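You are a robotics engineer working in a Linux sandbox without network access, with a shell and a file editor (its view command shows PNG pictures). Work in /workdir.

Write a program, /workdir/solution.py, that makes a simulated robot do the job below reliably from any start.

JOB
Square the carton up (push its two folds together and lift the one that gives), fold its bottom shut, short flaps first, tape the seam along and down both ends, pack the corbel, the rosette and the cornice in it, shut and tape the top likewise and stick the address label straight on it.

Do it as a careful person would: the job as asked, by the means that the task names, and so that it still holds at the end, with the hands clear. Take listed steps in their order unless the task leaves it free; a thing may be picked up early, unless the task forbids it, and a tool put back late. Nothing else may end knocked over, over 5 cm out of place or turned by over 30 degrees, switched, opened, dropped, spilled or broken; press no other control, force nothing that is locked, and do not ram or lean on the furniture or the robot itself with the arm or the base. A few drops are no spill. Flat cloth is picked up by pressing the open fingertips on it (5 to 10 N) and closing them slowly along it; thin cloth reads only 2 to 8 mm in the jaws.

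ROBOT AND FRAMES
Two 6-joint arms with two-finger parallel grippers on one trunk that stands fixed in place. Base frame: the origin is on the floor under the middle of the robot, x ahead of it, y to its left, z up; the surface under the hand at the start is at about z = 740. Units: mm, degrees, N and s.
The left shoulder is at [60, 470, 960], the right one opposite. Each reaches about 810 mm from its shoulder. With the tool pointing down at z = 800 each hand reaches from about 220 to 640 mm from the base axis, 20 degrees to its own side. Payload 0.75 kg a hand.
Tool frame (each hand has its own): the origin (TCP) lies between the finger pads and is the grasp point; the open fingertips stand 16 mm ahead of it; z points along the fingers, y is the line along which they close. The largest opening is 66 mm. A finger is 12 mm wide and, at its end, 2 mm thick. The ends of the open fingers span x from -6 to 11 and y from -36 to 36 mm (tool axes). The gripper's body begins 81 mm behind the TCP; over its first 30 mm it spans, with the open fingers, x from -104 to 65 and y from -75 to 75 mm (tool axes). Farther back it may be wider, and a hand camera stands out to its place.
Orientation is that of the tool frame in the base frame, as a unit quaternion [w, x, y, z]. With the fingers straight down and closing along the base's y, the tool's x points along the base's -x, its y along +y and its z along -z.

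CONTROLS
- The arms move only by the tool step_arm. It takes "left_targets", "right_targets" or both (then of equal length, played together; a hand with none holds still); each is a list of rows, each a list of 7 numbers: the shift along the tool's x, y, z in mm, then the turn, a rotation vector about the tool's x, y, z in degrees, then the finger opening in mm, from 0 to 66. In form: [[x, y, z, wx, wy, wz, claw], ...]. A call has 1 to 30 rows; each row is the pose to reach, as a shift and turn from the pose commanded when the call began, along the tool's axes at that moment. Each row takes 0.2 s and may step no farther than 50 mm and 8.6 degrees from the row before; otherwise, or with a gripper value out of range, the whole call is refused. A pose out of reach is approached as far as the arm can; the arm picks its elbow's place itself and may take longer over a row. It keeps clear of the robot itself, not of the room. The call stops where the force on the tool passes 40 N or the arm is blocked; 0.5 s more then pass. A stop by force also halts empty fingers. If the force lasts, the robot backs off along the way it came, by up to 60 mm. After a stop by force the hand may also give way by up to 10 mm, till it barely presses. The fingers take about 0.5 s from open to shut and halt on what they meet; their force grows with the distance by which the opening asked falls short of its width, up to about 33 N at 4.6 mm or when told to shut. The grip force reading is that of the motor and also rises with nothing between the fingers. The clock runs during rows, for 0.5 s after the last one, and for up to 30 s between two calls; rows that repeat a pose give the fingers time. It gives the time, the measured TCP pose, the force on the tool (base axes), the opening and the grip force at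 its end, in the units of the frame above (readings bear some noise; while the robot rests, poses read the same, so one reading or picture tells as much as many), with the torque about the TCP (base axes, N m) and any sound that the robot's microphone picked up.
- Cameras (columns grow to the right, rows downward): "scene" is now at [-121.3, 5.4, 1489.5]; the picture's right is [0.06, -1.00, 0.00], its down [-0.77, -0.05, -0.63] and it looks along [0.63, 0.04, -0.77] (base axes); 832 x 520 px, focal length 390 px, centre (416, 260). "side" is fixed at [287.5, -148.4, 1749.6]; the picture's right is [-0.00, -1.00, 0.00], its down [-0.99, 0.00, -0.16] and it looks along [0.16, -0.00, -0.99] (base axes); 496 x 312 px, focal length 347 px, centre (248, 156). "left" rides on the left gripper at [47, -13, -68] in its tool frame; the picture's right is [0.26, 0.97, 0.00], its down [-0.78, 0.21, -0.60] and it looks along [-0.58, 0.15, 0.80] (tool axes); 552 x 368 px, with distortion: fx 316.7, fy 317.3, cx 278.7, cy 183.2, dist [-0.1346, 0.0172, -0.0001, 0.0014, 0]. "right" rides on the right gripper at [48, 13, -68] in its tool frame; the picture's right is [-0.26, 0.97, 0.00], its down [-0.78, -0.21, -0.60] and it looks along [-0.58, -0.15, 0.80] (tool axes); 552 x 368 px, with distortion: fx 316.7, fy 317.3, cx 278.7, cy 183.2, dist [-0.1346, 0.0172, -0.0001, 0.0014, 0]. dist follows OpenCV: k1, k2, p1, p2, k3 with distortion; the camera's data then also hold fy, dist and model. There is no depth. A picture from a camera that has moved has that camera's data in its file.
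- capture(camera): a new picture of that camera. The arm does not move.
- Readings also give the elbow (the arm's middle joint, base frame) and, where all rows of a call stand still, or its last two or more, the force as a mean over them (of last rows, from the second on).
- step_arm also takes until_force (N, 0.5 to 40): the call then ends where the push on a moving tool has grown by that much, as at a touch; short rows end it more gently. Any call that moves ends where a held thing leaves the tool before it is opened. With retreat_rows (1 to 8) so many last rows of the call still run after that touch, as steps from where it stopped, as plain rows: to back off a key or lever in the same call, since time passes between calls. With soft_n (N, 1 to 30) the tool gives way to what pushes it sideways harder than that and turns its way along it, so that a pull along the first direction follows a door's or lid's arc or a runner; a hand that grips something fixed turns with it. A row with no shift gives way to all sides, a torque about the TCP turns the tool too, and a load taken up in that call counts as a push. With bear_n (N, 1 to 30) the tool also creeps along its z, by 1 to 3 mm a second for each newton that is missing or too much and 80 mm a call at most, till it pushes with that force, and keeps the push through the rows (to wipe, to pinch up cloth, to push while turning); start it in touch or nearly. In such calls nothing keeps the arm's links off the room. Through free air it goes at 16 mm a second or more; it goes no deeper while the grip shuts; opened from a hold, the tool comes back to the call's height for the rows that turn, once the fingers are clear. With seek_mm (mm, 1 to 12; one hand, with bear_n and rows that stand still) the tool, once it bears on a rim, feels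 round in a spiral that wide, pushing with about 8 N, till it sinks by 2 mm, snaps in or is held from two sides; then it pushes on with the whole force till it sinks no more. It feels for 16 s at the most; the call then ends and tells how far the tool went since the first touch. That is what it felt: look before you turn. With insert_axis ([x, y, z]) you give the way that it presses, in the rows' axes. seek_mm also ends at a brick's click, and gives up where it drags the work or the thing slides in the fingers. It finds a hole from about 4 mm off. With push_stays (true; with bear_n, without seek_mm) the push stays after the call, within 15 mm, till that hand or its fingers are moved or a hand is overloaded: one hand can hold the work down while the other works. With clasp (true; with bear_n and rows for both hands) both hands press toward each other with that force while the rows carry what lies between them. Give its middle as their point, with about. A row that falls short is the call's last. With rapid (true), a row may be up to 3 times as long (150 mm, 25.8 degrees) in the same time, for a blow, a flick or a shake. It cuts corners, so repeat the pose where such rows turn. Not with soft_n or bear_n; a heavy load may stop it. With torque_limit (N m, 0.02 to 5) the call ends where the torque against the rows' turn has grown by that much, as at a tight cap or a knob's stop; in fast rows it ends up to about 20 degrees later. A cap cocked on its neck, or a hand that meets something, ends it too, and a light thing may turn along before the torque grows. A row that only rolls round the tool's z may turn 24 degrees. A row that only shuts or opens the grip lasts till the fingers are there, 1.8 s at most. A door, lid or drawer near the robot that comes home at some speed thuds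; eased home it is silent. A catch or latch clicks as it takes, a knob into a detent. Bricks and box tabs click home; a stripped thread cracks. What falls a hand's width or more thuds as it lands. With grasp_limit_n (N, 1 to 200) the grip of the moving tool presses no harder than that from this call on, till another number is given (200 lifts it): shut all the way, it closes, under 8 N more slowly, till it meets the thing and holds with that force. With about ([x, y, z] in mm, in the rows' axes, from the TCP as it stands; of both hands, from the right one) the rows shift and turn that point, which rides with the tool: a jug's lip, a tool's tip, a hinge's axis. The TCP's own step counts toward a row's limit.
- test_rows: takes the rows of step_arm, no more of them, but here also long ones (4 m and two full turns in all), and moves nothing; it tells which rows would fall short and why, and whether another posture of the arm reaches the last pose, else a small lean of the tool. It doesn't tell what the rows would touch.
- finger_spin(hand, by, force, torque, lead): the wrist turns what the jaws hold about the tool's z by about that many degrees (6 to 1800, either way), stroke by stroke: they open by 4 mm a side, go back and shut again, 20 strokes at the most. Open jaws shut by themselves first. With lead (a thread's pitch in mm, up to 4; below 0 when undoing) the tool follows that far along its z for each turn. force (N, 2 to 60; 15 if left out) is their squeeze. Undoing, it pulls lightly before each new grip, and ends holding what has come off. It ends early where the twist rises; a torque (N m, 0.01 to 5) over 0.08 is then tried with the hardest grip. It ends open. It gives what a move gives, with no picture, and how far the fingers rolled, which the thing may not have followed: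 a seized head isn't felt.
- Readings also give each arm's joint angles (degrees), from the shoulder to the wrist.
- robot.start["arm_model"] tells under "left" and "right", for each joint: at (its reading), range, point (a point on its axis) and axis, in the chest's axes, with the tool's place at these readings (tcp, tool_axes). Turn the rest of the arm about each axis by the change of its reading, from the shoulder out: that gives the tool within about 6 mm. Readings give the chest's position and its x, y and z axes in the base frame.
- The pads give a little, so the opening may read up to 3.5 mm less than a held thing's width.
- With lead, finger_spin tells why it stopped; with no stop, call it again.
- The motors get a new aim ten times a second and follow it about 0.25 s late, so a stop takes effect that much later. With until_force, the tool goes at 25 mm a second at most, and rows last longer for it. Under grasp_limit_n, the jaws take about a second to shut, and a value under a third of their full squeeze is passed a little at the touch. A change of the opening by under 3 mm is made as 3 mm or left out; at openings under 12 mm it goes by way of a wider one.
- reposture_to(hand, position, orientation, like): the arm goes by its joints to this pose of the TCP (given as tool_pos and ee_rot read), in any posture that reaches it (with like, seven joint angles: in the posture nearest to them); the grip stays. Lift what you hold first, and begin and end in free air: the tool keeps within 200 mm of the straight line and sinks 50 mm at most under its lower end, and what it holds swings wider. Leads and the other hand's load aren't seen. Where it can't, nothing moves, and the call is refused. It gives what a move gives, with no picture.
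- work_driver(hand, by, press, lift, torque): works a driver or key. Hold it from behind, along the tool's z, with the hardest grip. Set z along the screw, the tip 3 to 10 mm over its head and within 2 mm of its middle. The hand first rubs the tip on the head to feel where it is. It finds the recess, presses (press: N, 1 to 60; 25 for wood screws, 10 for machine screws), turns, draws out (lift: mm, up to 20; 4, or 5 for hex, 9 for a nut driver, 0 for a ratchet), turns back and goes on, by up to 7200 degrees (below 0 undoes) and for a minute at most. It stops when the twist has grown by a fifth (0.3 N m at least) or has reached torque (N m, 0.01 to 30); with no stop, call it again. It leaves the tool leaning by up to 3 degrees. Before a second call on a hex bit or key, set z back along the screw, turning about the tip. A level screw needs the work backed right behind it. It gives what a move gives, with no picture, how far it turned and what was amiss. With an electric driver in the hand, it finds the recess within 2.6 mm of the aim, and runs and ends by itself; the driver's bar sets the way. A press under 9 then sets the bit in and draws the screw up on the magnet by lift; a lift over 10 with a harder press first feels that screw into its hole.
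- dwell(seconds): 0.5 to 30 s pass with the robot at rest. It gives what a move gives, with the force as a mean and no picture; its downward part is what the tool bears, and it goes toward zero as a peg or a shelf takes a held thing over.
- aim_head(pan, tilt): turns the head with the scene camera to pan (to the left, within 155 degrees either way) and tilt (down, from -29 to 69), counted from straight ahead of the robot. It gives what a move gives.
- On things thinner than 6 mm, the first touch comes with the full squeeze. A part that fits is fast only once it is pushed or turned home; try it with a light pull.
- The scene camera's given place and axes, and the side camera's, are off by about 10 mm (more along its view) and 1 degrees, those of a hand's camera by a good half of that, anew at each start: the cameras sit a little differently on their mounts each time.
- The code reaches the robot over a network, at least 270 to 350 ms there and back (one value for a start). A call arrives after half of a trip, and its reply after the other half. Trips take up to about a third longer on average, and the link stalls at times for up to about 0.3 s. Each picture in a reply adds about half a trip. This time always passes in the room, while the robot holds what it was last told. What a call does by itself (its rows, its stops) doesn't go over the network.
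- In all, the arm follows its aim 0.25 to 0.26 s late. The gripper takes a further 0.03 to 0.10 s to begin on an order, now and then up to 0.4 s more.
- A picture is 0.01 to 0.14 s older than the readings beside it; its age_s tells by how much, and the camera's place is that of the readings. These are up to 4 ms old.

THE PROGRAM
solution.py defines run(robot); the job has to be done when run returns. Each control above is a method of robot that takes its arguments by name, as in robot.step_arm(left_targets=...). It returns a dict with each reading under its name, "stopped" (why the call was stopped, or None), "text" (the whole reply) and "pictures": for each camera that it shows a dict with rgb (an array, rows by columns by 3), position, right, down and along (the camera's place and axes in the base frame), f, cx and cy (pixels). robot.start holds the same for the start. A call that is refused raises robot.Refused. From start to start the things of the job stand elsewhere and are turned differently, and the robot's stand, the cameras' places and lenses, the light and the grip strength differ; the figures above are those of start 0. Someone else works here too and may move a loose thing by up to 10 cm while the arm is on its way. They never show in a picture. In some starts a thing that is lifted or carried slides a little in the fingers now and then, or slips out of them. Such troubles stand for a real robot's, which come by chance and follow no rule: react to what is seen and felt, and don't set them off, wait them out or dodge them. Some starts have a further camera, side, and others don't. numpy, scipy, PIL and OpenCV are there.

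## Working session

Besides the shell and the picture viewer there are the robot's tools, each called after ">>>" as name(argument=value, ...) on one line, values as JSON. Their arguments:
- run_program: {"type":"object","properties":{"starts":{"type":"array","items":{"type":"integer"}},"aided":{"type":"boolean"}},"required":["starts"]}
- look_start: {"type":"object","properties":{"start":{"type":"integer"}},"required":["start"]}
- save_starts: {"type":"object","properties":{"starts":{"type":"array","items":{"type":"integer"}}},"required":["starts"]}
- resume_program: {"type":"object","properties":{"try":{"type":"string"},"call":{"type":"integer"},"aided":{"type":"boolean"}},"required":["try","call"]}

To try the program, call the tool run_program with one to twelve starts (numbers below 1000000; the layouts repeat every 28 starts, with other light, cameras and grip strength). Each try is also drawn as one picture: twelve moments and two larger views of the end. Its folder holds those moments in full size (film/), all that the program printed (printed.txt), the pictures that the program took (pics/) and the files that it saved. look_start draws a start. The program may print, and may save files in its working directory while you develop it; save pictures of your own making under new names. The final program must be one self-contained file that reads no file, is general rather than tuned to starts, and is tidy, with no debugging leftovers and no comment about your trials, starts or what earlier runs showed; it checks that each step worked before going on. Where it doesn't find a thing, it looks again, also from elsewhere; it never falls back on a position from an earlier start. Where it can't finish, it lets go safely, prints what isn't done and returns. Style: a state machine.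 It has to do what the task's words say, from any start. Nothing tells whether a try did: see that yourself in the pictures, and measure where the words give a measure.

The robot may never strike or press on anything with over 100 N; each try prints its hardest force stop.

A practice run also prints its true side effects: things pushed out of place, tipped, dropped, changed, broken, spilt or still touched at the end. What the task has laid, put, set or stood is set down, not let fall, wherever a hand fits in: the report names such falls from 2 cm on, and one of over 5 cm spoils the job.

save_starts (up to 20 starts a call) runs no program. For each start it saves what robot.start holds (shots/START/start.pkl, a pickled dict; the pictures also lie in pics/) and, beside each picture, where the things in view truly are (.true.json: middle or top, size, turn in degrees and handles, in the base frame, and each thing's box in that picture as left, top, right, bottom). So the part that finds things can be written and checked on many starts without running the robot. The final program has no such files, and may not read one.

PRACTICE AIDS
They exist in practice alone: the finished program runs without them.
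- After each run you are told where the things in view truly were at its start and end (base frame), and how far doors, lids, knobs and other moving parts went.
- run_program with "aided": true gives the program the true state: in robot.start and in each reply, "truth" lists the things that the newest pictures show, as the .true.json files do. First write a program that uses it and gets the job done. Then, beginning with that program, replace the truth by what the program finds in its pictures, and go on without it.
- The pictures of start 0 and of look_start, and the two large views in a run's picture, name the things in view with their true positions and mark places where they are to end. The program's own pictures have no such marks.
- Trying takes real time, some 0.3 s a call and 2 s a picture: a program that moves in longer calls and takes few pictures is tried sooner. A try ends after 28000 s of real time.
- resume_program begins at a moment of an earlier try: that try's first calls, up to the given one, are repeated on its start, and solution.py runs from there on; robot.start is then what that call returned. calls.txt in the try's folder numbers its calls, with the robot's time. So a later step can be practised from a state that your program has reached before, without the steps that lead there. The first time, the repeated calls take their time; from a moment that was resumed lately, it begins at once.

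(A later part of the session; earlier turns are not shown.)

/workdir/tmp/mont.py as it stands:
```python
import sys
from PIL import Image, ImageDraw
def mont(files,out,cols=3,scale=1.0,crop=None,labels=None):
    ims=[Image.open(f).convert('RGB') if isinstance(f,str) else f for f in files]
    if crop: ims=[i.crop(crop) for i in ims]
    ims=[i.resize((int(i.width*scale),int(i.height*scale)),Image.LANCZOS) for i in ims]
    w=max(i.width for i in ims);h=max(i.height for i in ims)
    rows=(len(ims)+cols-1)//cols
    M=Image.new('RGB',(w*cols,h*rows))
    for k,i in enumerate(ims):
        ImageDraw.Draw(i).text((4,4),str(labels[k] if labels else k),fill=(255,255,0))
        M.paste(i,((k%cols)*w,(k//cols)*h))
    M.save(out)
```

```bash
cd /workdir; ls runs/003_start0 runs/003_start0/*/; cat runs/003_start0/calls.txt; grep -v -E "^(left_|chest|head)" runs/003_start0/printed.txt | cut -c1-900 | head -80
```

```text
runs/003_start0:
calls.txt
film
film.png
pics
printed.txt
solution.py

runs/003_start0/film/:
00_0s.png
01_0s.png
02_5s.png
03_5s.png
04_11s.png
05_11s.png
06_17s.png
07_17s.png
08_19s.png
09_19s.png
10_20s.png
11_20s.png

runs/003_start0/pics/:
000_left.json
000_left.png
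000_right.json
000_right.png
000_scene.json
000_scene.png
000_side.json
000_side.png
003_right.json
003_right.png
008_right.json
008_right.png
011_right.json
011_right.png
013_right.json
013_right.png
016_right.json
016_right.png
018_scene.json
018_scene.png
1 2.1 s reposture_to
2 4.9 s reposture_to
3 5.2 s capture
4 6.8 s step_arm
5 7.1 s test_rows
6 9.2 s reposture_to
7 9.5 s capture
8 11.1 s reposture_to
9 11.4 s capture
10 14.0 s reposture_to
11 14.4 s capture
12 17.0 s reposture_to
13 17.4 s capture
14 19.1 s aim_head
15 19.4 s capture
/workdir/runs/003_start0 ['.link', 'solution.py', 'printed.txt', 'pics'] ['Refused', 'start']
[{'name': 'carton', 'centre': [440.0, -190.0, 742.0], 'size': [210.0, 96.0, 4.0], 'yaw': -90.0, 'tilt': 0, 'foot_top_z': [740.0, 743.0]}, {'name': 'corbel', 'centre': [402.0, -53.0, 765.0], 'size': [85.0, 48.0, 50.0], 'yaw': 178.0, 'tilt': 0, 'foot_top_z': [740.0, 790.0]}, {'name': 'carton inside', 'top': [398.0, -190.0, 818.0], 'size': [198.0, 138.0], 'yaw': -90.0}, {'name': 'rosette', 'centre': [329.0, 88.0, 751.0], 'size': [52.0, 52.0, 22.0], 'yaw': 141.0, 'tilt': 0, 'foot_top_z': [740.0, 762.0]}, {'name': 'cornice', 'centre': [544.0, 94.0, 757.0], 'size': [110.0, 44.0, 34.0], 'yaw': 46.0, 'tilt': 0, 'foot_top_z': [740.0, 774.0]}, {'name': 'address label', 'centre': [635.0, -415.0, 815.0], 'size': [76.0, 114.0, 0.0], 'yaw': -90.0, 'tilt': 0, 'foot_top_z': [814.0, 816.0]}, {'name': 'carton back bottom flap', 'centre': [354.0, -340.0, 751.0], 'handles': [[324.0, -374.0, 751.0]], 'moves'
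2.213812828063965 dict_keys(['stopped', 'text', 'clock', 'left_tool_pos', 'left_ee_rot', 'left_ft_force', 'left_moment', 'left_opening', 'left_grasp_force', 'left_joint angles', 'left_elbow', 'right_tool_pos', 'right_ee_rot', 'right_ft_force', 'right_moment', 'right_opening', 'right_grasp_force', 'right_joint angles', 'right_elbow', 'chest position', 'chest axes', 'head pan, tilt', 'truth', 'pictures']) clock: 2.1
right_tool_pos: [394.6, -351.7, 978.4]
right_ee_rot: [-0.007, -0.001, 1.0, -0.002]
right_ft_force: [0.6, 1.1, 0.2]
right_moment: [-0.12, 0.04, 0.0]
right_opening: 66.1
right_grasp_force: 0.0
right_joint angles: [19.4, 1.8, 0.0, 103.7, 0.1, 75.4, 19.3]
right_elbow: [125.1, -447.2, 1258.2]
2.682145118713379 clock: 4.9
right_tool_pos: [637.0, -171.8, 888.3]
right_ee_rot: [0.163, -0.001, 0.987, -0.006]
right_ft_force: [-6.8, -4.8, 0.2]
right_moment: [0.23, -0.13, 0.06]
right_opening: 66.1
right_grasp_force: 0.0
right_joint angles: [30.4, 65.8, 0.0, 14.8, -10.0, 83.5, 30.0]
right_elbow: [317.0, -319.2, 1029.0]
1.0151710510253906 dict_keys(['stopped', 'text', 'taken', 'truth', 'pictures']) taken
1.5546483993530273 dict_keys(['stopped', 'text', 'clock', 'left_tool_pos', 'left_ee_rot', 'left_ft_force', 'left_moment', 'left_opening', 'left_grasp_force', 'left_joint angles', 'left_elbow', 'right_tool_pos', 'right_ee_rot', 'right_ft_force', 'right_moment', 'right_opening', 'right_grasp_force', 'right_joint angles', 'right_elbow', "right joints allow a turn about the tool's z of", 'chest position', 'chest axes', 'head pan, tilt', 'truth', 'pictures']) dict_keys([]) clock: 6.8
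right_tool_pos: [623.1, -173.0, 909.5]
right_ee_rot: [0.153, -0.002, 0.988, -0.012]
right_ft_force: [18.6, 11.7, -0.1]
right_moment: [-0.12, 0.21, -0.04]
right_opening: 66.1
right_grasp_force: 0.1
right_joint angles: [31.0, 59.6, 0.0, 22.9, -10.2, 83.1, 30.6]
right_elbow: [308.1, -321.0, 1061.2]
right joints allow a turn about the tool's z of: [140.0, -200.0]
dict_keys(['stopped', 'text', 'right hand would fall short', 'truth', 'pictures']) right hand would fall short: row 2 (row 2: the arm is stretched; short by 396.0 mm and 0.0 degrees; no clear posture reaches the last pose from here)
[560, -415, 880] clock: 9.2
right_tool_pos: [556.4, -416.6, 861.9]
right_ee_rot: [-0.016, 0.003, 1.0, -0.004]
right_ft_force: [16.0, 1.2, -1.2]
right_moment: [-0.08, 0.26, 0.0]
right_opening: 66.1
right_grasp_force: 0.0
right_joint angles: [6.2, 36.2, 0.0, 74.4, -0.2, 71.4, 6.6]
right_elbow: [284.0, -446.0, 1166.9]
[480, -571, 850] clock: 11.1
right_tool_pos: [480.2, -572.6, 847.4]
right_ee_rot: [-0.174, 0.004, 0.985, 0.002]
right_ft_force: [2.0, 0.0, 2.3]
right_moment: [-0.03, -0.26, -0.01]
right_opening: 66.1
right_grasp_force: 0.1
right_joint angles: [-12.0, 37.1, 0.0, 78.2, -3.8, 84.5, -10.4]
right_elbow: [284.1, -517.1, 1163.0]
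[450, -500, 800] clock: 14.0
right_tool_pos: [454.4, -510.3, 804.3]
right_ee_rot: [0.069, 0.715, 0.693, -0.06]
right_ft_force: [6.3, -3.2, 13.0]
right_moment: [0.03, -0.18, -0.17]
right_opening: 65.8
right_grasp_force: 0.0
right_joint angles: [-0.6, 24.1, 0.0, 109.9, -14.5, 46.2, 101.3]
right_elbow: [236.9, -472.0, 1209.0]
[380, -571, 860] clock: 17.0
right_tool_pos: [374.0, -568.9, 848.7]
right_ee_rot: [-0.189, -0.002, 0.982, 0.003]
right_ft_force: [1.1, 0.6, -6.9]
right_moment: [-0.1, -0.26, 0.08]
right_opening: 66.1
right_grasp_force: 0.1
right_joint angles: [-14.4, 21.2, 0.0, 106.6, -5.2, 73.5, -12.3]
right_elbow: [219.1, -511.1, 1218.0]
clock: 19.1
right_tool_pos: [374.3, -568.9, 849.2]
right_ee_rot: [-0.188, -0.002, 0.982, 0.004]
right_ft_force: [2.0, -0.3, -5.0]
right_moment: [-0.12, -0.23, 0.06]
right_opening: 66.1
right_grasp_force: 0.1
right_joint angles: [-14.4, 21.1, 0.0, 106.6, -5.2, 73.6, -12.3]
right_elbow: [219.1, -511.1, 1218.0]
```

```bash
cd /workdir/tmp; python3 -c "
from mont import *
p='../runs/003_start0/pics/'
mont([Image.open(p+'003_right.png').rotate(180)]+[Image.open(p+f).rotate(180) for f in ['008_right.png','011_right.png','013_right.png']],'m1.png',2,1.6)
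"
```

```text
(no output)
```

View /workdir/tmp/m1.png

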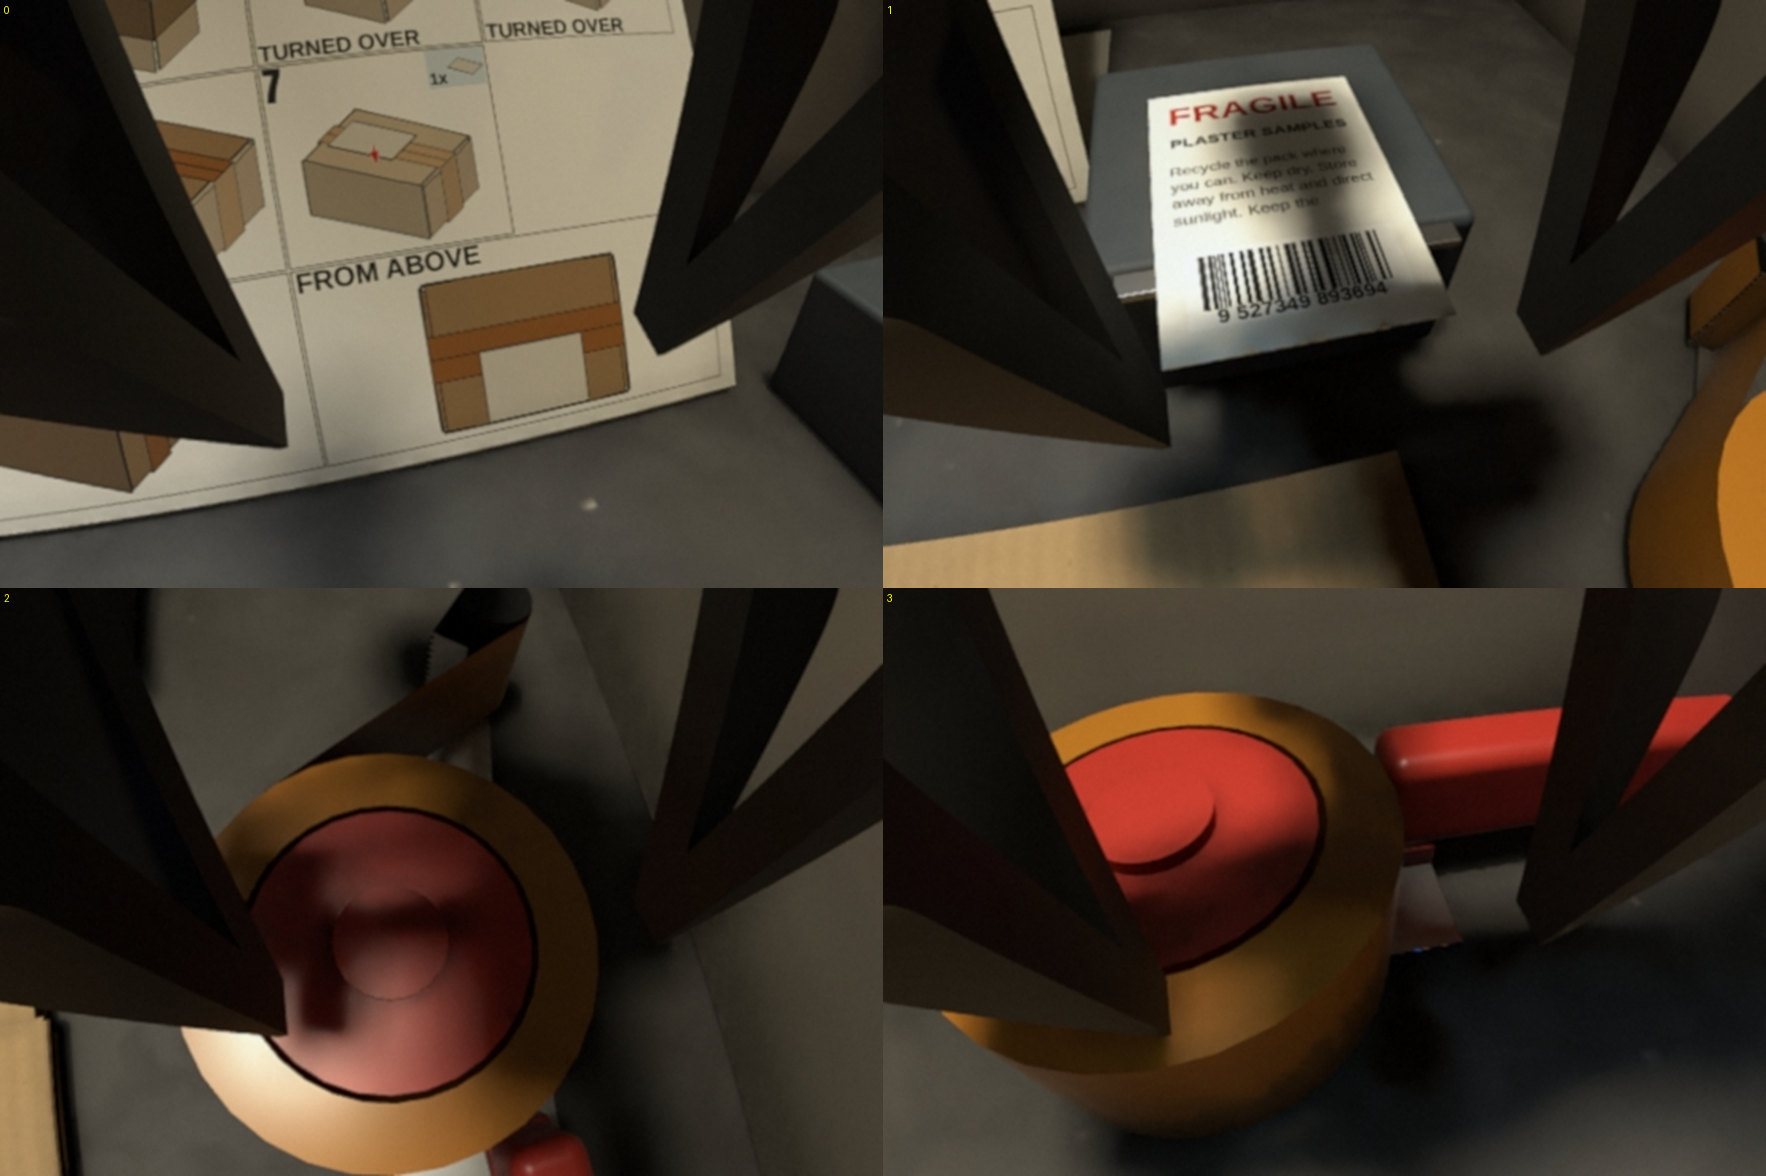

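```bash
cd /workdir; cat > solution.py <<'E'
import numpy as np, os, time
from scipy.spatial.transform import Rotation as Rot
def quat(R):
    q=Rot.from_matrix(R).as_quat(); return [float(q[3]),float(q[0]),float(q[1]),float(q[2])]
DOWN=np.diag([-1.,1,-1])
def ori(yaw=0,pitch=0,roll=0):
    return Rot.from_euler('z',yaw,degrees=True).as_matrix()@Rot.from_euler('y',-pitch,degrees=True).as_matrix()@DOWN@Rot.from_euler('z',roll,degrees=True).as_matrix()
def run(robot):
    r=robot.reposture_to(hand='left',position=[380,450,1050],orientation=quat(ori()))
    for p,o in [([600,-150,940],ori(0,35)),([650,-100,950],ori(0,45)),([640,-200,950],ori(0,45)),([640,-80,870],ori(0,35)),
       ([540,-571,900],ori(0,-30)),([570,-571,830],ori(0,-30)),([590,-500,830],ori(-90,0)),([600,-540,830],ori(-130,0)),([600,-560,850],ori(-160,-10)),([450,-520,870],ori(-90,-10)),([380,-571,950],ori(0,-30))]:
        try:
            r=robot.reposture_to(hand='right',position=p,orientation=quat(o))
            print(p,r['right_tool_pos'],r['right_joint angles'])
            r=robot.capture(camera='right')
        except robot.Refused as e: print('refused',e)
E
```

```text
(no output)
```

>>> run_program(starts=[0], aided=true)

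```text
start 0: the program ran to its end; ended at 25 s after 21 calls; force stops 0; side effects: none; picture: runs/004_start0/film.png
truly, at the start (base frame, mm): carton middle [440.0, -190.0, 742.0], turned -90.0 degrees; corbel middle [402.0, -53.0, 765.0], turned 178.0 degrees; carton inside top [398.0, -190.0, 818.0], turned -90.0 degrees; rosette middle [329.0, 88.0, 751.0], turned 141.0 degrees; cornice middle [544.0, 94.0, 757.0], turned 46.0 degrees; address label middle [635.0, -415.0, 815.0], turned -90.0 degrees; carton back bottom flap middle [354.0, -340.0, 751.0], turned to 0.0 degrees (shut 90.0, open 0.0); carton back wall middle [440.0, -340.0, 751.0], turned to 178.0 degrees (shut 90.0, open 0.0); carton back top flap middle [526.0, -340.0, 751.0], turned to 0.0 degrees (shut 90.0, open 0.0); carton front bottom flap middle [354.0, -190.0, 742.0], turned to 0.0 degrees (shut 90.0, open 0.0); carton left bottom flap middle [358.0, -160.0, 748.0], turned to 0.0 degrees (shut 90.0, open 0.0); carton left wall middle [440.0, -160.0, 748.0], turned to 2.0 degrees (shut 90.0, open 0.0); red tape gun middle [448.0, -571.0, 769.0], turned 2.0 degrees; carton front top flap middle [526.0, -190.0, 742.0], turned to 0.0 degrees (shut 90.0, open 0.0); carton left top flap middle [522.0, -160.0, 748.0], turned to 0.0 degrees (shut 90.0, open 0.0); label feeder middle [661.0, -415.0, 777.0], turned -90.0 degrees
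truly, at the end (base frame, mm): carton middle [440.0, -190.0, 742.0], turned -90.0 degrees; corbel middle [402.0, -53.0, 765.0], turned 178.0 degrees; carton inside top [398.0, -190.0, 818.0], turned -90.0 degrees; rosette middle [329.0, 88.0, 751.0], turned 141.0 degrees; cornice middle [544.0, 94.0, 757.0], turned 46.0 degrees; address label middle [635.0, -415.0, 815.0], turned -90.0 degrees; red tape gun middle [448.0, -571.0, 769.0], turned 2.0 degrees; carton right bottom flap middle [357.0, -370.0, 744.0], turned to -0.0 degrees (shut 90.0, open 0.0); mould slipper middle [405.0, 510.0, 800.0], turned -90.0 degrees; carton back bottom flap middle [354.0, -340.0, 751.0], turned to 0.0 degrees (shut 90.0, open 0.0); red pillar middle [455.0, 310.0, 784.0], turned -90.0 degrees; carton back wall middle [440.0, -340.0, 751.0], turned to 178.0 degrees (shut 90.0, open 0.0); cheek block middle [360.0, 310.0, 760.0], turned -90.0 degrees; green pillar middle [455.0, 250.0, 789.0], turned -90.0 degrees; carton back top flap middle [526.0, -340.0, 751.0], turned to 0.0 degrees (shut 90.0, open 0.0); cheek block middle [360.0, 248.0, 760.0], turned -90.0 degrees
truly, parts that move: carton back bottom flap turns from 90 (shut) to 0 (open) degrees: 0 at the start, 0 to 0 on the way, 0 at the end; carton back wall turns from 90 (shut) to 0 (open) degrees: 178 at the start, 178 to 178 on the way, 178 at the end; carton back top flap turns from 90 (shut) to 0 (open) degrees: 0 at the start, 0 to 0 on the way, 0 at the end; carton front bottom flap turns from 90 (shut) to 0 (open) degrees: 0 at the start, 0 to 0 on the way, 0 at the end; carton left bottom flap turns from 90 (shut) to 0 (open) degrees: 0 at the start, 0 to 0 on the way, 0 at the end; carton left wall turns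 from 90 (shut) to 0 (open) degrees: 2 at the start, 2 to 2 on the way, 2 at the end; carton front top flap turns from 90 (shut) to 0 (open) degrees: 0 at the start, 0 to 0 on the way, 0 at the end; carton left top flap turns from 90 (shut) to 0 (open) degrees: 0 at the start, 0 to 0 on the way, 0 at the end
[600, -150, 940] [595.4, -152.0, 928.3] [37.0, 40.0, 0.0, 60.8, -24.7, 54.6, 46.6]
[650, -100, 950] [647.5, -101.3, 936.4] [39.5, 56.3, 0.0, 32.9, -31.5, 59.0, 48.0]
[640, -200, 950] [638.9, -200.4, 924.9] [31.7, 38.5, 0.0, 68.3, -34.9, 40.8, 51.5]
refused it found no way there; nothing moved
[540, -571, 900] [538.2, -571.4, 893.0] [-9.9, 60.1, 0.0, 28.7, -5.9, 121.7, -11.3]
refused it found no way there; nothing moved
[590, -500, 830] [584.6, -500.3, 810.1] [-3.4, 46.1, 0.0, 66.5, 0.2, 69.9, 86.2]
[600, -540, 830] [594.8, -539.5, 821.3] [-7.4, 47.3, 0.0, 62.0, 0.1, 72.0, 122.4]
[600, -560, 850] [595.1, -560.1, 830.1] [-11.4, 41.8, 0.0, 71.0, 5.8, 61.1, 145.8]
[450, -520, 870] [447.7, -518.7, 859.8] [-12.2, 18.9, 0.0, 105.2, 11.4, 60.1, 71.9]
[380, -571, 950] [377.2, -569.5, 943.2] [-13.5, 18.9, 0.0, 92.7, -6.6, 98.9, -12.9]
```

```bash
cd /workdir/tmp; python3 -c "
from mont import *
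import glob
fs=sorted(glob.glob('../runs/004_start0/pics/*_right.png'))[1:]
print(fs)
mont([Image.open(f).rotate(180) for f in fs],'m1.png',3,1.15)
"
```

```text
['../runs/004_start0/pics/003_right.png', '../runs/004_start0/pics/006_right.png', '../runs/004_start0/pics/008_right.png', '../runs/004_start0/pics/012_right.png', '../runs/004_start0/pics/015_right.png', '../runs/004_start0/pics/018_right.png', '../runs/004_start0/pics/020_right.png', '../runs/004_start0/pics/022_right.png', '../runs/004_start0/pics/025_right.png']
```

View /workdir/tmp/m1.png

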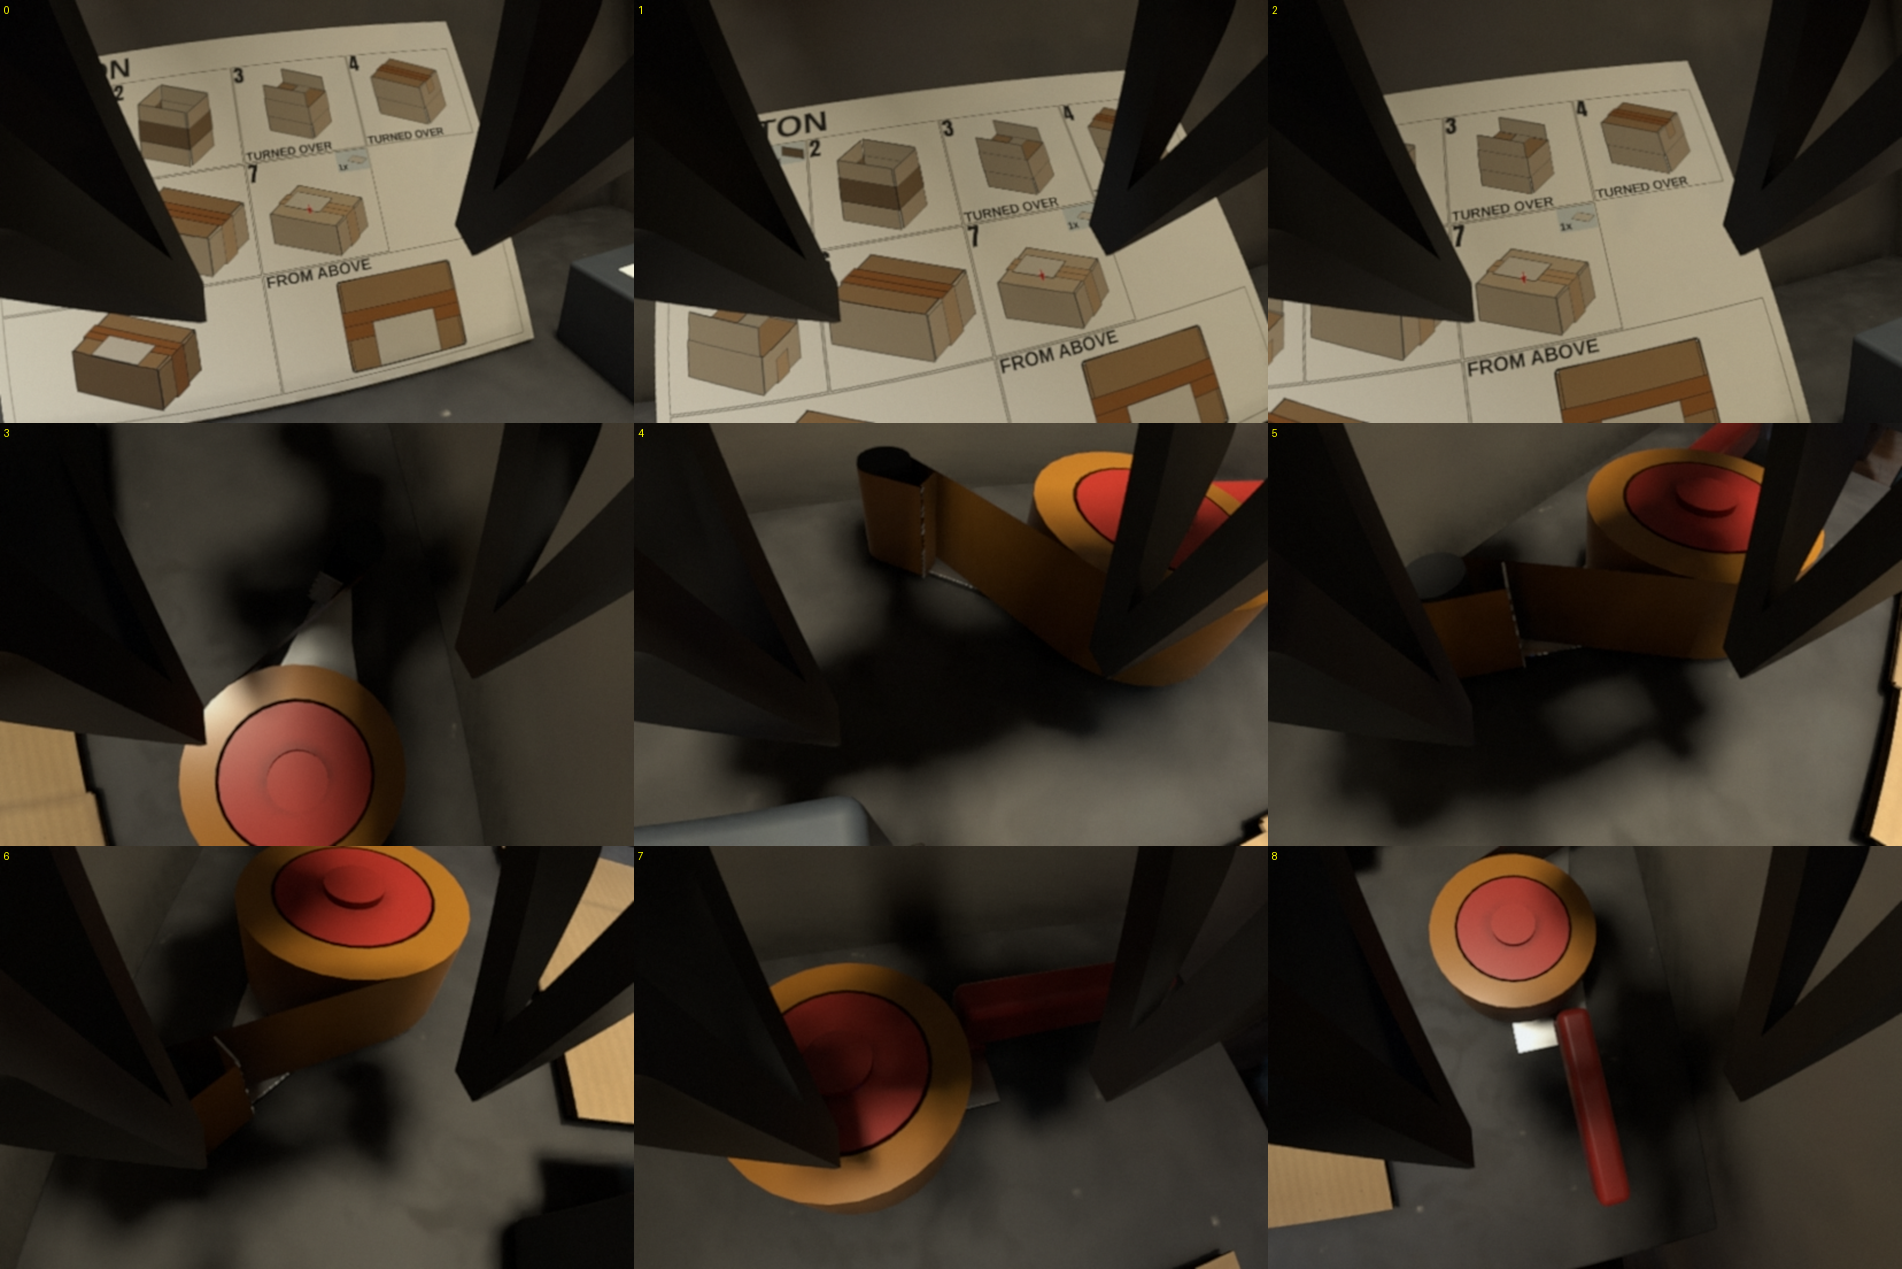

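```bash
mkdir -p /workdir/src; cd /workdir; cat > src/kin.py <<'E'
import math

import cv2
import numpy as np
from scipy.spatial.transform import Rotation

EX, EY, EZ = np.eye(3)
DOWN = np.diag([-1.0, 1.0, -1.0])
SIDE = {"left": 1.0, "right": -1.0}
UPPER, FORE, HAND = math.hypot(300.0, 60.0), 300.0, 199.7
CRANK = math.atan2(60.0, 300.0)
LIMITS = np.array([[-175, 175], [-104, 70], [2, 178], [-175, 175], [-105, 126], [-175, 175]], float)


def vec(*a):
    return np.array(a, float)


def unit(v):
    return np.asarray(v, float) / np.linalg.norm(v)


def turn(axis, degrees):
    return Rotation.from_rotvec(unit(axis) * math.radians(degrees)).as_matrix()


def rotvec(R):
    return np.degrees(Rotation.from_matrix(R).as_rotvec())


def from_rotvec(w):
    return Rotation.from_rotvec(np.radians(w)).as_matrix()


def pose(p, R=None):
    T = np.eye(4)
    T[:3, 3] = p
    if R is not None:
        T[:3, :3] = R
    return T


def inv(T):
    return pose(-T[:3, :3].T @ T[:3, 3], T[:3, :3].T)


def apply(T, p):
    return np.asarray(p, float) @ T[:3, :3].T + T[:3, 3]


def shifted(T, d):
    return pose(T[:3, 3] + d, T[:3, :3])


def blend(A, B, s):
    w = rotvec(A[:3, :3].T @ B[:3, :3])
    return pose(A[:3, 3] * (1 - s) + B[:3, 3] * s, A[:3, :3] @ from_rotvec(w * s))


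def gap(A, B):
    return np.linalg.norm(A[:3, 3] - B[:3, 3]), np.linalg.norm(rotvec(A[:3, :3].T @ B[:3, :3]))


def wrap(a, period=360.0):
    return (a + period / 2) % period - period / 2


def aim(heading=0.0, lean=0.0, roll=0.0):
    """Tool axes: fingers lean from straight down toward the heading, then roll about themselves."""
    return turn(EZ, heading) @ turn(EY, -lean) @ DOWN @ turn(EZ, roll)


def quat(R):
    x, y, z, w = Rotation.from_matrix(R).as_quat()
    return [float(w), float(x), float(y), float(z)]


def from_quat(q):
    return Rotation.from_quat([q[1], q[2], q[3], q[0]]).as_matrix()


def forward(hand, q):
    """The tool's pose, and a point and the axis of each joint."""
    s = SIDE[hand]
    shoulder = vec(60.0, 470.0 * s, 960.0)
    R1 = turn(EZ, -s * q[0])
    a = math.radians(q[1]) + CRANK
    elbow = shoulder + R1 @ vec(math.sin(a), 0, math.cos(a)) * UPPER
    R3 = R1 @ turn(EY, q[1] + q[2] - 90.0)
    wrist = elbow + R3[:, 0] * FORE
    R4 = R3 @ turn(EX, -s * q[3])
    R5 = R4 @ turn(EY, q[4])
    R6 = R5 @ turn(EX, -s * q[5]) @ turn(EY, 90.0)
    points = np.array([shoulder, shoulder, elbow, wrist, wrist, wrist])
    axes = np.array([-s * EZ, R1[:, 1], R1[:, 1], -s * R3[:, 0], R4[:, 1], -s * R5[:, 0]])
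    return pose(wrist + R6[:, 2] * HAND, R6), points, axes


def jacobian(hand, q):
    T, points, axes = forward(hand, q)
    return np.vstack([np.cross(axes, T[:3, 3] - points).T / 1000.0, axes.T])


def inverse(hand, T, near=None):
    """Joint angles for a pose, with the wrist nearest to the given ones; None out of reach."""
    s = SIDE[hand]
    w = T[:3, 3] - T[:3, 2] * HAND - vec(60.0, 470.0 * s, 960.0)
    r, d = math.hypot(w[0], w[1]), np.linalg.norm(w)
    if not 30.0 < d < UPPER + FORE - 0.5:
        return None
    q0 = -s * math.degrees(math.atan2(w[1], w[0]))
    q1 = math.degrees(math.atan2(r, w[2]) - math.acos((UPPER ** 2 + d * d - FORE ** 2) / (2 * UPPER * d)) - CRANK)
    q2 = math.degrees(math.acos((d * d - UPPER ** 2 - FORE ** 2) / (2 * UPPER * FORE)) + CRANK)
    M = (turn(EZ, -s * q0) @ turn(EY, q1 + q2 - 90.0)).T @ T[:3, :3] @ turn(EY, -90.0)
    b = math.degrees(math.acos(np.clip(M[0, 0], -1, 1)))
    a, c = math.degrees(math.atan2(M[1, 0], -M[2, 0])), math.degrees(math.atan2(M[0, 1], M[0, 2]))
    options = [vec(q0, q1, q2, -s * a, b, -s * c), vec(q0, q1, q2, wrap(-s * a + 180), -b, wrap(-s * c + 180))]
    if near is None:
        return options[0]
    for q in options:
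        q[[3, 5]] = near[[3, 5]] + wrap(q[[3, 5]] - near[[3, 5]])
    return min(options, key=lambda q: np.abs(q - near).sum())


def margin(q):
    """Degrees by which the joints stay inside their ranges."""
    return -90.0 if q is None else float(min((q - LIMITS[:, 0]).min(), (LIMITS[:, 1] - q).min()))
E
cat > tmp/t1.py <<'E'
import sys,pickle; sys.path.insert(0,'/workdir/src')
from kin import *
for s in [0,1,5,15,20]:
    d=pickle.load(open(f'/workdir/shots/{s}/start.pkl','rb'))
    for h in SIDE:
        q=np.delete(d[h+'_joint angles'],2); T=forward(h,q)[0]; M=pose(d[h+'_tool_pos'],from_quat(d[h+'_ee_rot']))
        print(h,np.round(T[:3,3]-M[:3,3],1),np.round(gap(T,M),2),np.round(inverse(h,M)-q,2))
q=np.delete([31.7, 38.5, 0.0, 68.3, -34.9, 40.8, 51.5],2);T=forward('right',q)[0];print(T.round(2),inverse('right',T))
E
python3 tmp/t1.py
cat src/kin.py - > solution.py <<'E'
import pickle,time
def run(robot):
    rng=np.random.default_rng(1)
    log=[]
    cmd={}
    def rec(r,tag):
        log.append((tag,{h:cmd[h].copy() for h in cmd},{k:v for k,v in r.items() if k not in('pictures','truth','text')}))
    def rep(h,T):
        r=robot.reposture_to(hand=h,position=T[:3,3].tolist(),orientation=quat(T[:3,:3])); cmd[h]=T; rec(r,'rep'); return r
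    def go(tg,step=30,**kw):
        n=int(max(max(gap(cmd[h],T)[0]/step,gap(cmd[h],T)[1]/(step/5)) for h,T in tg.items()))+1
        n=min(n,30)
        a={}
        for h,T in tg.items():
            rows=[]
            for i in range(1,n+1):
                D=inv(cmd[h])@blend(cmd[h],T,i/n)
                rows.append([*D[:3,3].tolist(),*rotvec(D[:3,:3]).tolist(),0])
            a[h+'_targets']=rows
        r=robot.step_arm(**a,**kw)
        cmd.update(tg); rec(r,'go')
        if r['stopped']: print(r['stopped'])
        return r
    rep('left',pose([350,350,1000],aim()));rep('right',pose([350,-350,1000],aim()))
    for i in range(40):
        tg={}
        for h,s in SIDE.items():
            while True:
                T=pose([rng.uniform(250,580),s*rng.uniform(130,400),rng.uniform(900,1050)],aim(-s*rng.uniform(0,80),rng.uniform(0,55),rng.uniform(-40,40)))
                qs=[inverse(h,blend(cmd[h],T,u)) for u in np.linspace(0,1,8)]
                if min(margin(q) for q in qs)>8 and min(q[4] for q in qs)>20: break
            tg[h]=T
        go(tg)
        if i%4==0:
            rec(robot.dwell(seconds=1),'dwell')
            for k in range(3):
                d=np.zeros(3); d[k]=4
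                for j in range(3): go({h:shifted(cmd[h],d) for h in SIDE})
    pickle.dump(log,open('log.pkl','wb'))
    # touch tests on the bare table
    rep('left',pose([350,350,1000],aim()))
    rep('right',pose([520,-500,900],aim()));
    rep('left',pose([440,60,900],aim()))
    r=go({'left':pose([440,60,790],aim())}); print(r['text'])
    r=go({'left':pose([440,60,730],aim())},step=4,until_force=5); print(r['text'])
    r=robot.step_arm(left_targets=[[0,0,0,0,0,0,0]]*3); print(r['text']); rec(r,'x')
    r=robot.step_arm(left_targets=[[0,0,-30,0,0,0,0]]); print(r['text']); rec(r,'x')
    r=robot.step_arm(left_targets=[[0,0,i*5,0,0,0,0] for i in range(1,20)]); print(r['text']); rec(r,'x')
    r=robot.step_arm(left_targets=[[0,0,-30,0,0,0,0]]); print(r['text']); rec(r,'x')
    pickle.dump(log,open('log.pkl','wb'))
E
```

```text
left [ 0.5 -0.2 -0.4] [0.7  0.16] [ 0.07 -0.23  0.3  -0.08 -0.2   0.01]
right [ 0.5  0.3 -0.2] [0.6  0.07] [ 0.01 -0.13  0.12 -0.06 -0.02  0.01]
left [ 0.2  0.3 -0.4] [0.51 0.06] [ 0.05 -0.01 -0.06 -0.03  0.02  0.02]
right [ 0.4  0.3 -0.1] [0.51 0.14] [-0.01 -0.18  0.22  0.02 -0.15  0.08]
left [ 0.1 -0.2 -0.1] [0.3  0.14] [ 0.05 -0.04  0.04 -0.13  0.03  0.  ]
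right [0.5 0.7 0. ] [0.82 0.07] [-0.02 -0.13  0.17 -0.02 -0.01  0.04]
left [ 0.4  0.  -0.2] [0.46 0.13] [-0.06 -0.15  0.15  0.07 -0.11 -0.05]
right [ 0.6  0.2 -0.2] [0.7  0.12] [ 0.   -0.18  0.16 -0.   -0.06  0.09]
left [ 0.4 -0.1 -0.2] [0.43 0.05] [ 0.03 -0.09  0.12 -0.   -0.04 -0.01]
right [ 0.   0.1 -0. ] [0.11 0.11] [ 0.02 -0.07  0.08 -0.06 -0.1   0.01]
[[-7.3000e-01  0.0000e+00  6.8000e-01  6.3924e+02]
 [-1.0000e-02  1.0000e+00 -2.0000e-02 -2.0001e+02]
 [-6.8000e-01 -2.0000e-02 -7.3000e-01  9.2458e+02]
 [ 0.0000e+00  0.0000e+00  0.0000e+00  1.0000e+00]] [ 31.7  38.5  68.3 -34.9  40.8  51.5]
```

>>> run_program(starts=[0], aided=true)

```text
start 0: the program ran to its end; ended at 259 s after 151 calls; force stops 1, the hardest at 45 N; side effects: none; picture: runs/005_start0/film.png
truly, at the start (base frame, mm): carton middle [440.0, -190.0, 742.0], turned -90.0 degrees; corbel middle [402.0, -53.0, 765.0], turned 178.0 degrees; carton inside top [398.0, -190.0, 818.0], turned -90.0 degrees; rosette middle [329.0, 88.0, 751.0], turned 141.0 degrees; cornice middle [544.0, 94.0, 757.0], turned 46.0 degrees; address label middle [635.0, -415.0, 815.0], turned -90.0 degrees; carton back bottom flap middle [354.0, -340.0, 751.0], turned to 0.0 degrees (shut 90.0, open 0.0); carton back wall middle [440.0, -340.0, 751.0], turned to 178.0 degrees (shut 90.0, open 0.0); carton back top flap middle [526.0, -340.0, 751.0], turned to 0.0 degrees (shut 90.0, open 0.0); carton front bottom flap middle [354.0, -190.0, 742.0], turned to 0.0 degrees (shut 90.0, open 0.0); carton left bottom flap middle [358.0, -160.0, 748.0], turned to 0.0 degrees (shut 90.0, open 0.0); carton left wall middle [440.0, -160.0, 748.0], turned to 2.0 degrees (shut 90.0, open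 0.0); red tape gun middle [448.0, -571.0, 769.0], turned 2.0 degrees; carton front top flap middle [526.0, -190.0, 742.0], turned to 0.0 degrees (shut 90.0, open 0.0); carton left top flap middle [522.0, -160.0, 748.0], turned to 0.0 degrees (shut 90.0, open 0.0); label feeder middle [661.0, -415.0, 777.0], turned -90.0 degrees
truly, at the end (base frame, mm): carton middle [440.0, -190.0, 742.0], turned -90.0 degrees; corbel middle [402.0, -53.0, 765.0], turned 178.0 degrees; carton inside top [398.0, -190.0, 818.0], turned -90.0 degrees; rosette middle [329.0, 88.0, 751.0], turned 141.0 degrees; cornice middle [544.0, 94.0, 757.0], turned 46.0 degrees; address label middle [635.0, -415.0, 815.0], turned -90.0 degrees; brass wing nut middle [440.0, 178.0, 750.0], turned -90.0 degrees; brass wing nut middle [370.0, 178.0, 750.0], turned -90.0 degrees; push knob middle [525.0, 180.0, 763.0], turned -90.0 degrees; red tape gun middle [448.0, -571.0, 769.0], turned 2.0 degrees; green pillar middle [455.0, 250.0, 789.0], turned -90.0 degrees; carton right top flap middle [522.0, -370.0, 744.0], turned to -0.0 degrees (shut 90.0, open 0.0); cheek block middle [360.0, 248.0, 760.0], turned -90.0 degrees; label feeder middle [661.0, -415.0, 777.0], turned -90.0 degrees; carton back top flap middle [526.0, -340.0, 751.0], turned to 0.0 degrees (shut 90.0, open 0.0); carton left wall middle [440.0, -160.0, 748.0], turned to 2.0 degrees (shut 90.0, open 0.0)
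truly, parts that move: carton back bottom flap turns from 90 (shut) to 0 (open) degrees: 0 at the start, 0 to 0 on the way, 0 at the end; carton back wall turns from 90 (shut) to 0 (open) degrees: 178 at the start, 178 to 178 on the way, 178 at the end; carton back top flap turns from 90 (shut) to 0 (open) degrees: 0 at the start, 0 to 0 on the way, 0 at the end; carton front bottom flap turns from 90 (shut) to 0 (open) degrees: 0 at the start, 0 to 0 on the way, 0 at the end; carton left bottom flap turns from 90 (shut) to 0 (open) degrees: 0 at the start, 0 to 0 on the way, 0 at the end; carton left wall turns from 90 (shut) to 0 (open) degrees: 2 at the start, 2 to 2 on the way, 2 at the end; carton front top flap turns from 90 (shut) to 0 (open) degrees: 0 at the start, 0 to 0 on the way, 0 at the end; carton left top flap turns from 90 (shut) to 0 (open) degrees: 0 at the start, 0 to 0 on the way, 0 at the end
0.018, 0.0, 1.0, 0.018]
left_ft_force: [0.3, -0.7, -5.9]
left_moment: [-0.18, -0.12, 0.0]
left_opening: 0.0
left_grasp_force: 24.9
left_joint angles: [47.2, 55.5, 0.0, 55.7, 0.1, 71.8, 47.1]
left_elbow: [251.0, 264.1, 1081.2]
right_tool_pos: [516.2, -498.8, 893.2]
right_ee_rot: [-0.01, 0.0, 1.0, 0.002]
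right_ft_force: [-0.4, -0.8, 0.0]
right_moment: [0.04, -0.08, -0.03]
right_opening: 0.0
right_grasp_force: 25.9
right_joint angles: [-3.7, 25.5, 0.0, 86.4, 0.1, 69.3, -3.8]
right_elbow: [242.9, -482.0, 1205.0]
left joints allow a turn about the tool's z of: [220.0, -120.0]
chest position: [-0.1, -0.0, 960.0]
chest axes: [[1.0, 0.0, 0.0], [0.0, 1.0, 0.0], [0.0, 0.0, 1.0]]
head pan, tilt: [3.6, 50.7]
clock: 258.3
left_tool_pos: [438.3, 61.4, 756.3]
left_ee_rot: [-0.003, 0.007, 1.0, 0.005]
left_ft_force: [0.3, 0.2, 5.6]
left_moment: [-0.02, -0.05, -0.08]
left_opening: 0.0
left_grasp_force: 0.0
left_joint angles: [47.3, 56.8, 0.0, 56.4, -0.1, 67.5, 46.4]
left_elbow: [253.0, 261.9, 1074.0]
right_tool_pos: [516.1, -498.7, 893.2]
right_ee_rot: [-0.01, 0.0, 1.0, 0.002]
right_ft_force: [-0.7, 0.1, -0.1]
right_moment: [0.04, -0.05, 0.03]
right_opening: 0.0
right_grasp_force: 25.9
right_joint angles: [-3.6, 25.5, 0.0, 86.4, 0.1, 69.3, -3.8]
right_elbow: [242.9, -482.0, 1205.0]
left joints allow a turn about the tool's z of: [220.0, -120.0]
chest position: [-0.2, -0.0, 960.0]
chest axes: [[1.0, -0.0001, 0.0002], [0.0001, 1.0, 0.0], [-0.0002, 0.0, 1.0]]
head pan, tilt: [3.6, 50.7]
stops so far: 1, the hardest at 45 N
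stopped in row 14 (left hand): the force on the tool passed its limit at 45 N (the readings are from after the stop); the commanded pose is now the measured one
clock: 259.3
left_tool_pos: [435.1, 64.5, 773.0]
left_ee_rot: [-0.011, 0.005, 1.0, 0.012]
left_ft_force: [5.3, -5.3, -5.5]
left_moment: [-0.11, -0.21, -0.07]
left_opening: 0.0
left_grasp_force: 0.1
left_joint angles: [47.2, 55.1, 0.0, 56.4, 0.0, 70.4, 46.5]
left_elbow: [249.9, 264.2, 1082.9]
right_tool_pos: [516.1, -498.6, 893.2]
right_ee_rot: [-0.01, 0.0, 1.0, 0.002]
right_ft_force: [-1.4, -0.4, -0.3]
right_moment: [0.02, -0.09, -0.01]
right_opening: 0.0
right_grasp_force: 25.9
right_joint angles: [-3.6, 25.5, 0.0, 86.4, 0.1, 69.3, -3.8]
right_elbow: [242.9, -482.0, 1205.0]
left joints allow a turn about the tool's z of: [220.0, -120.0]
chest position: [-0.1, -0.0, 960.0]
chest axes: [[1.0, 0.0, 0.0], [0.0, 1.0, 0.0], [0.0, 0.0, 1.0]]
head pan, tilt: [3.6, 50.7]
stops so far: 1, the hardest at 45 N
```

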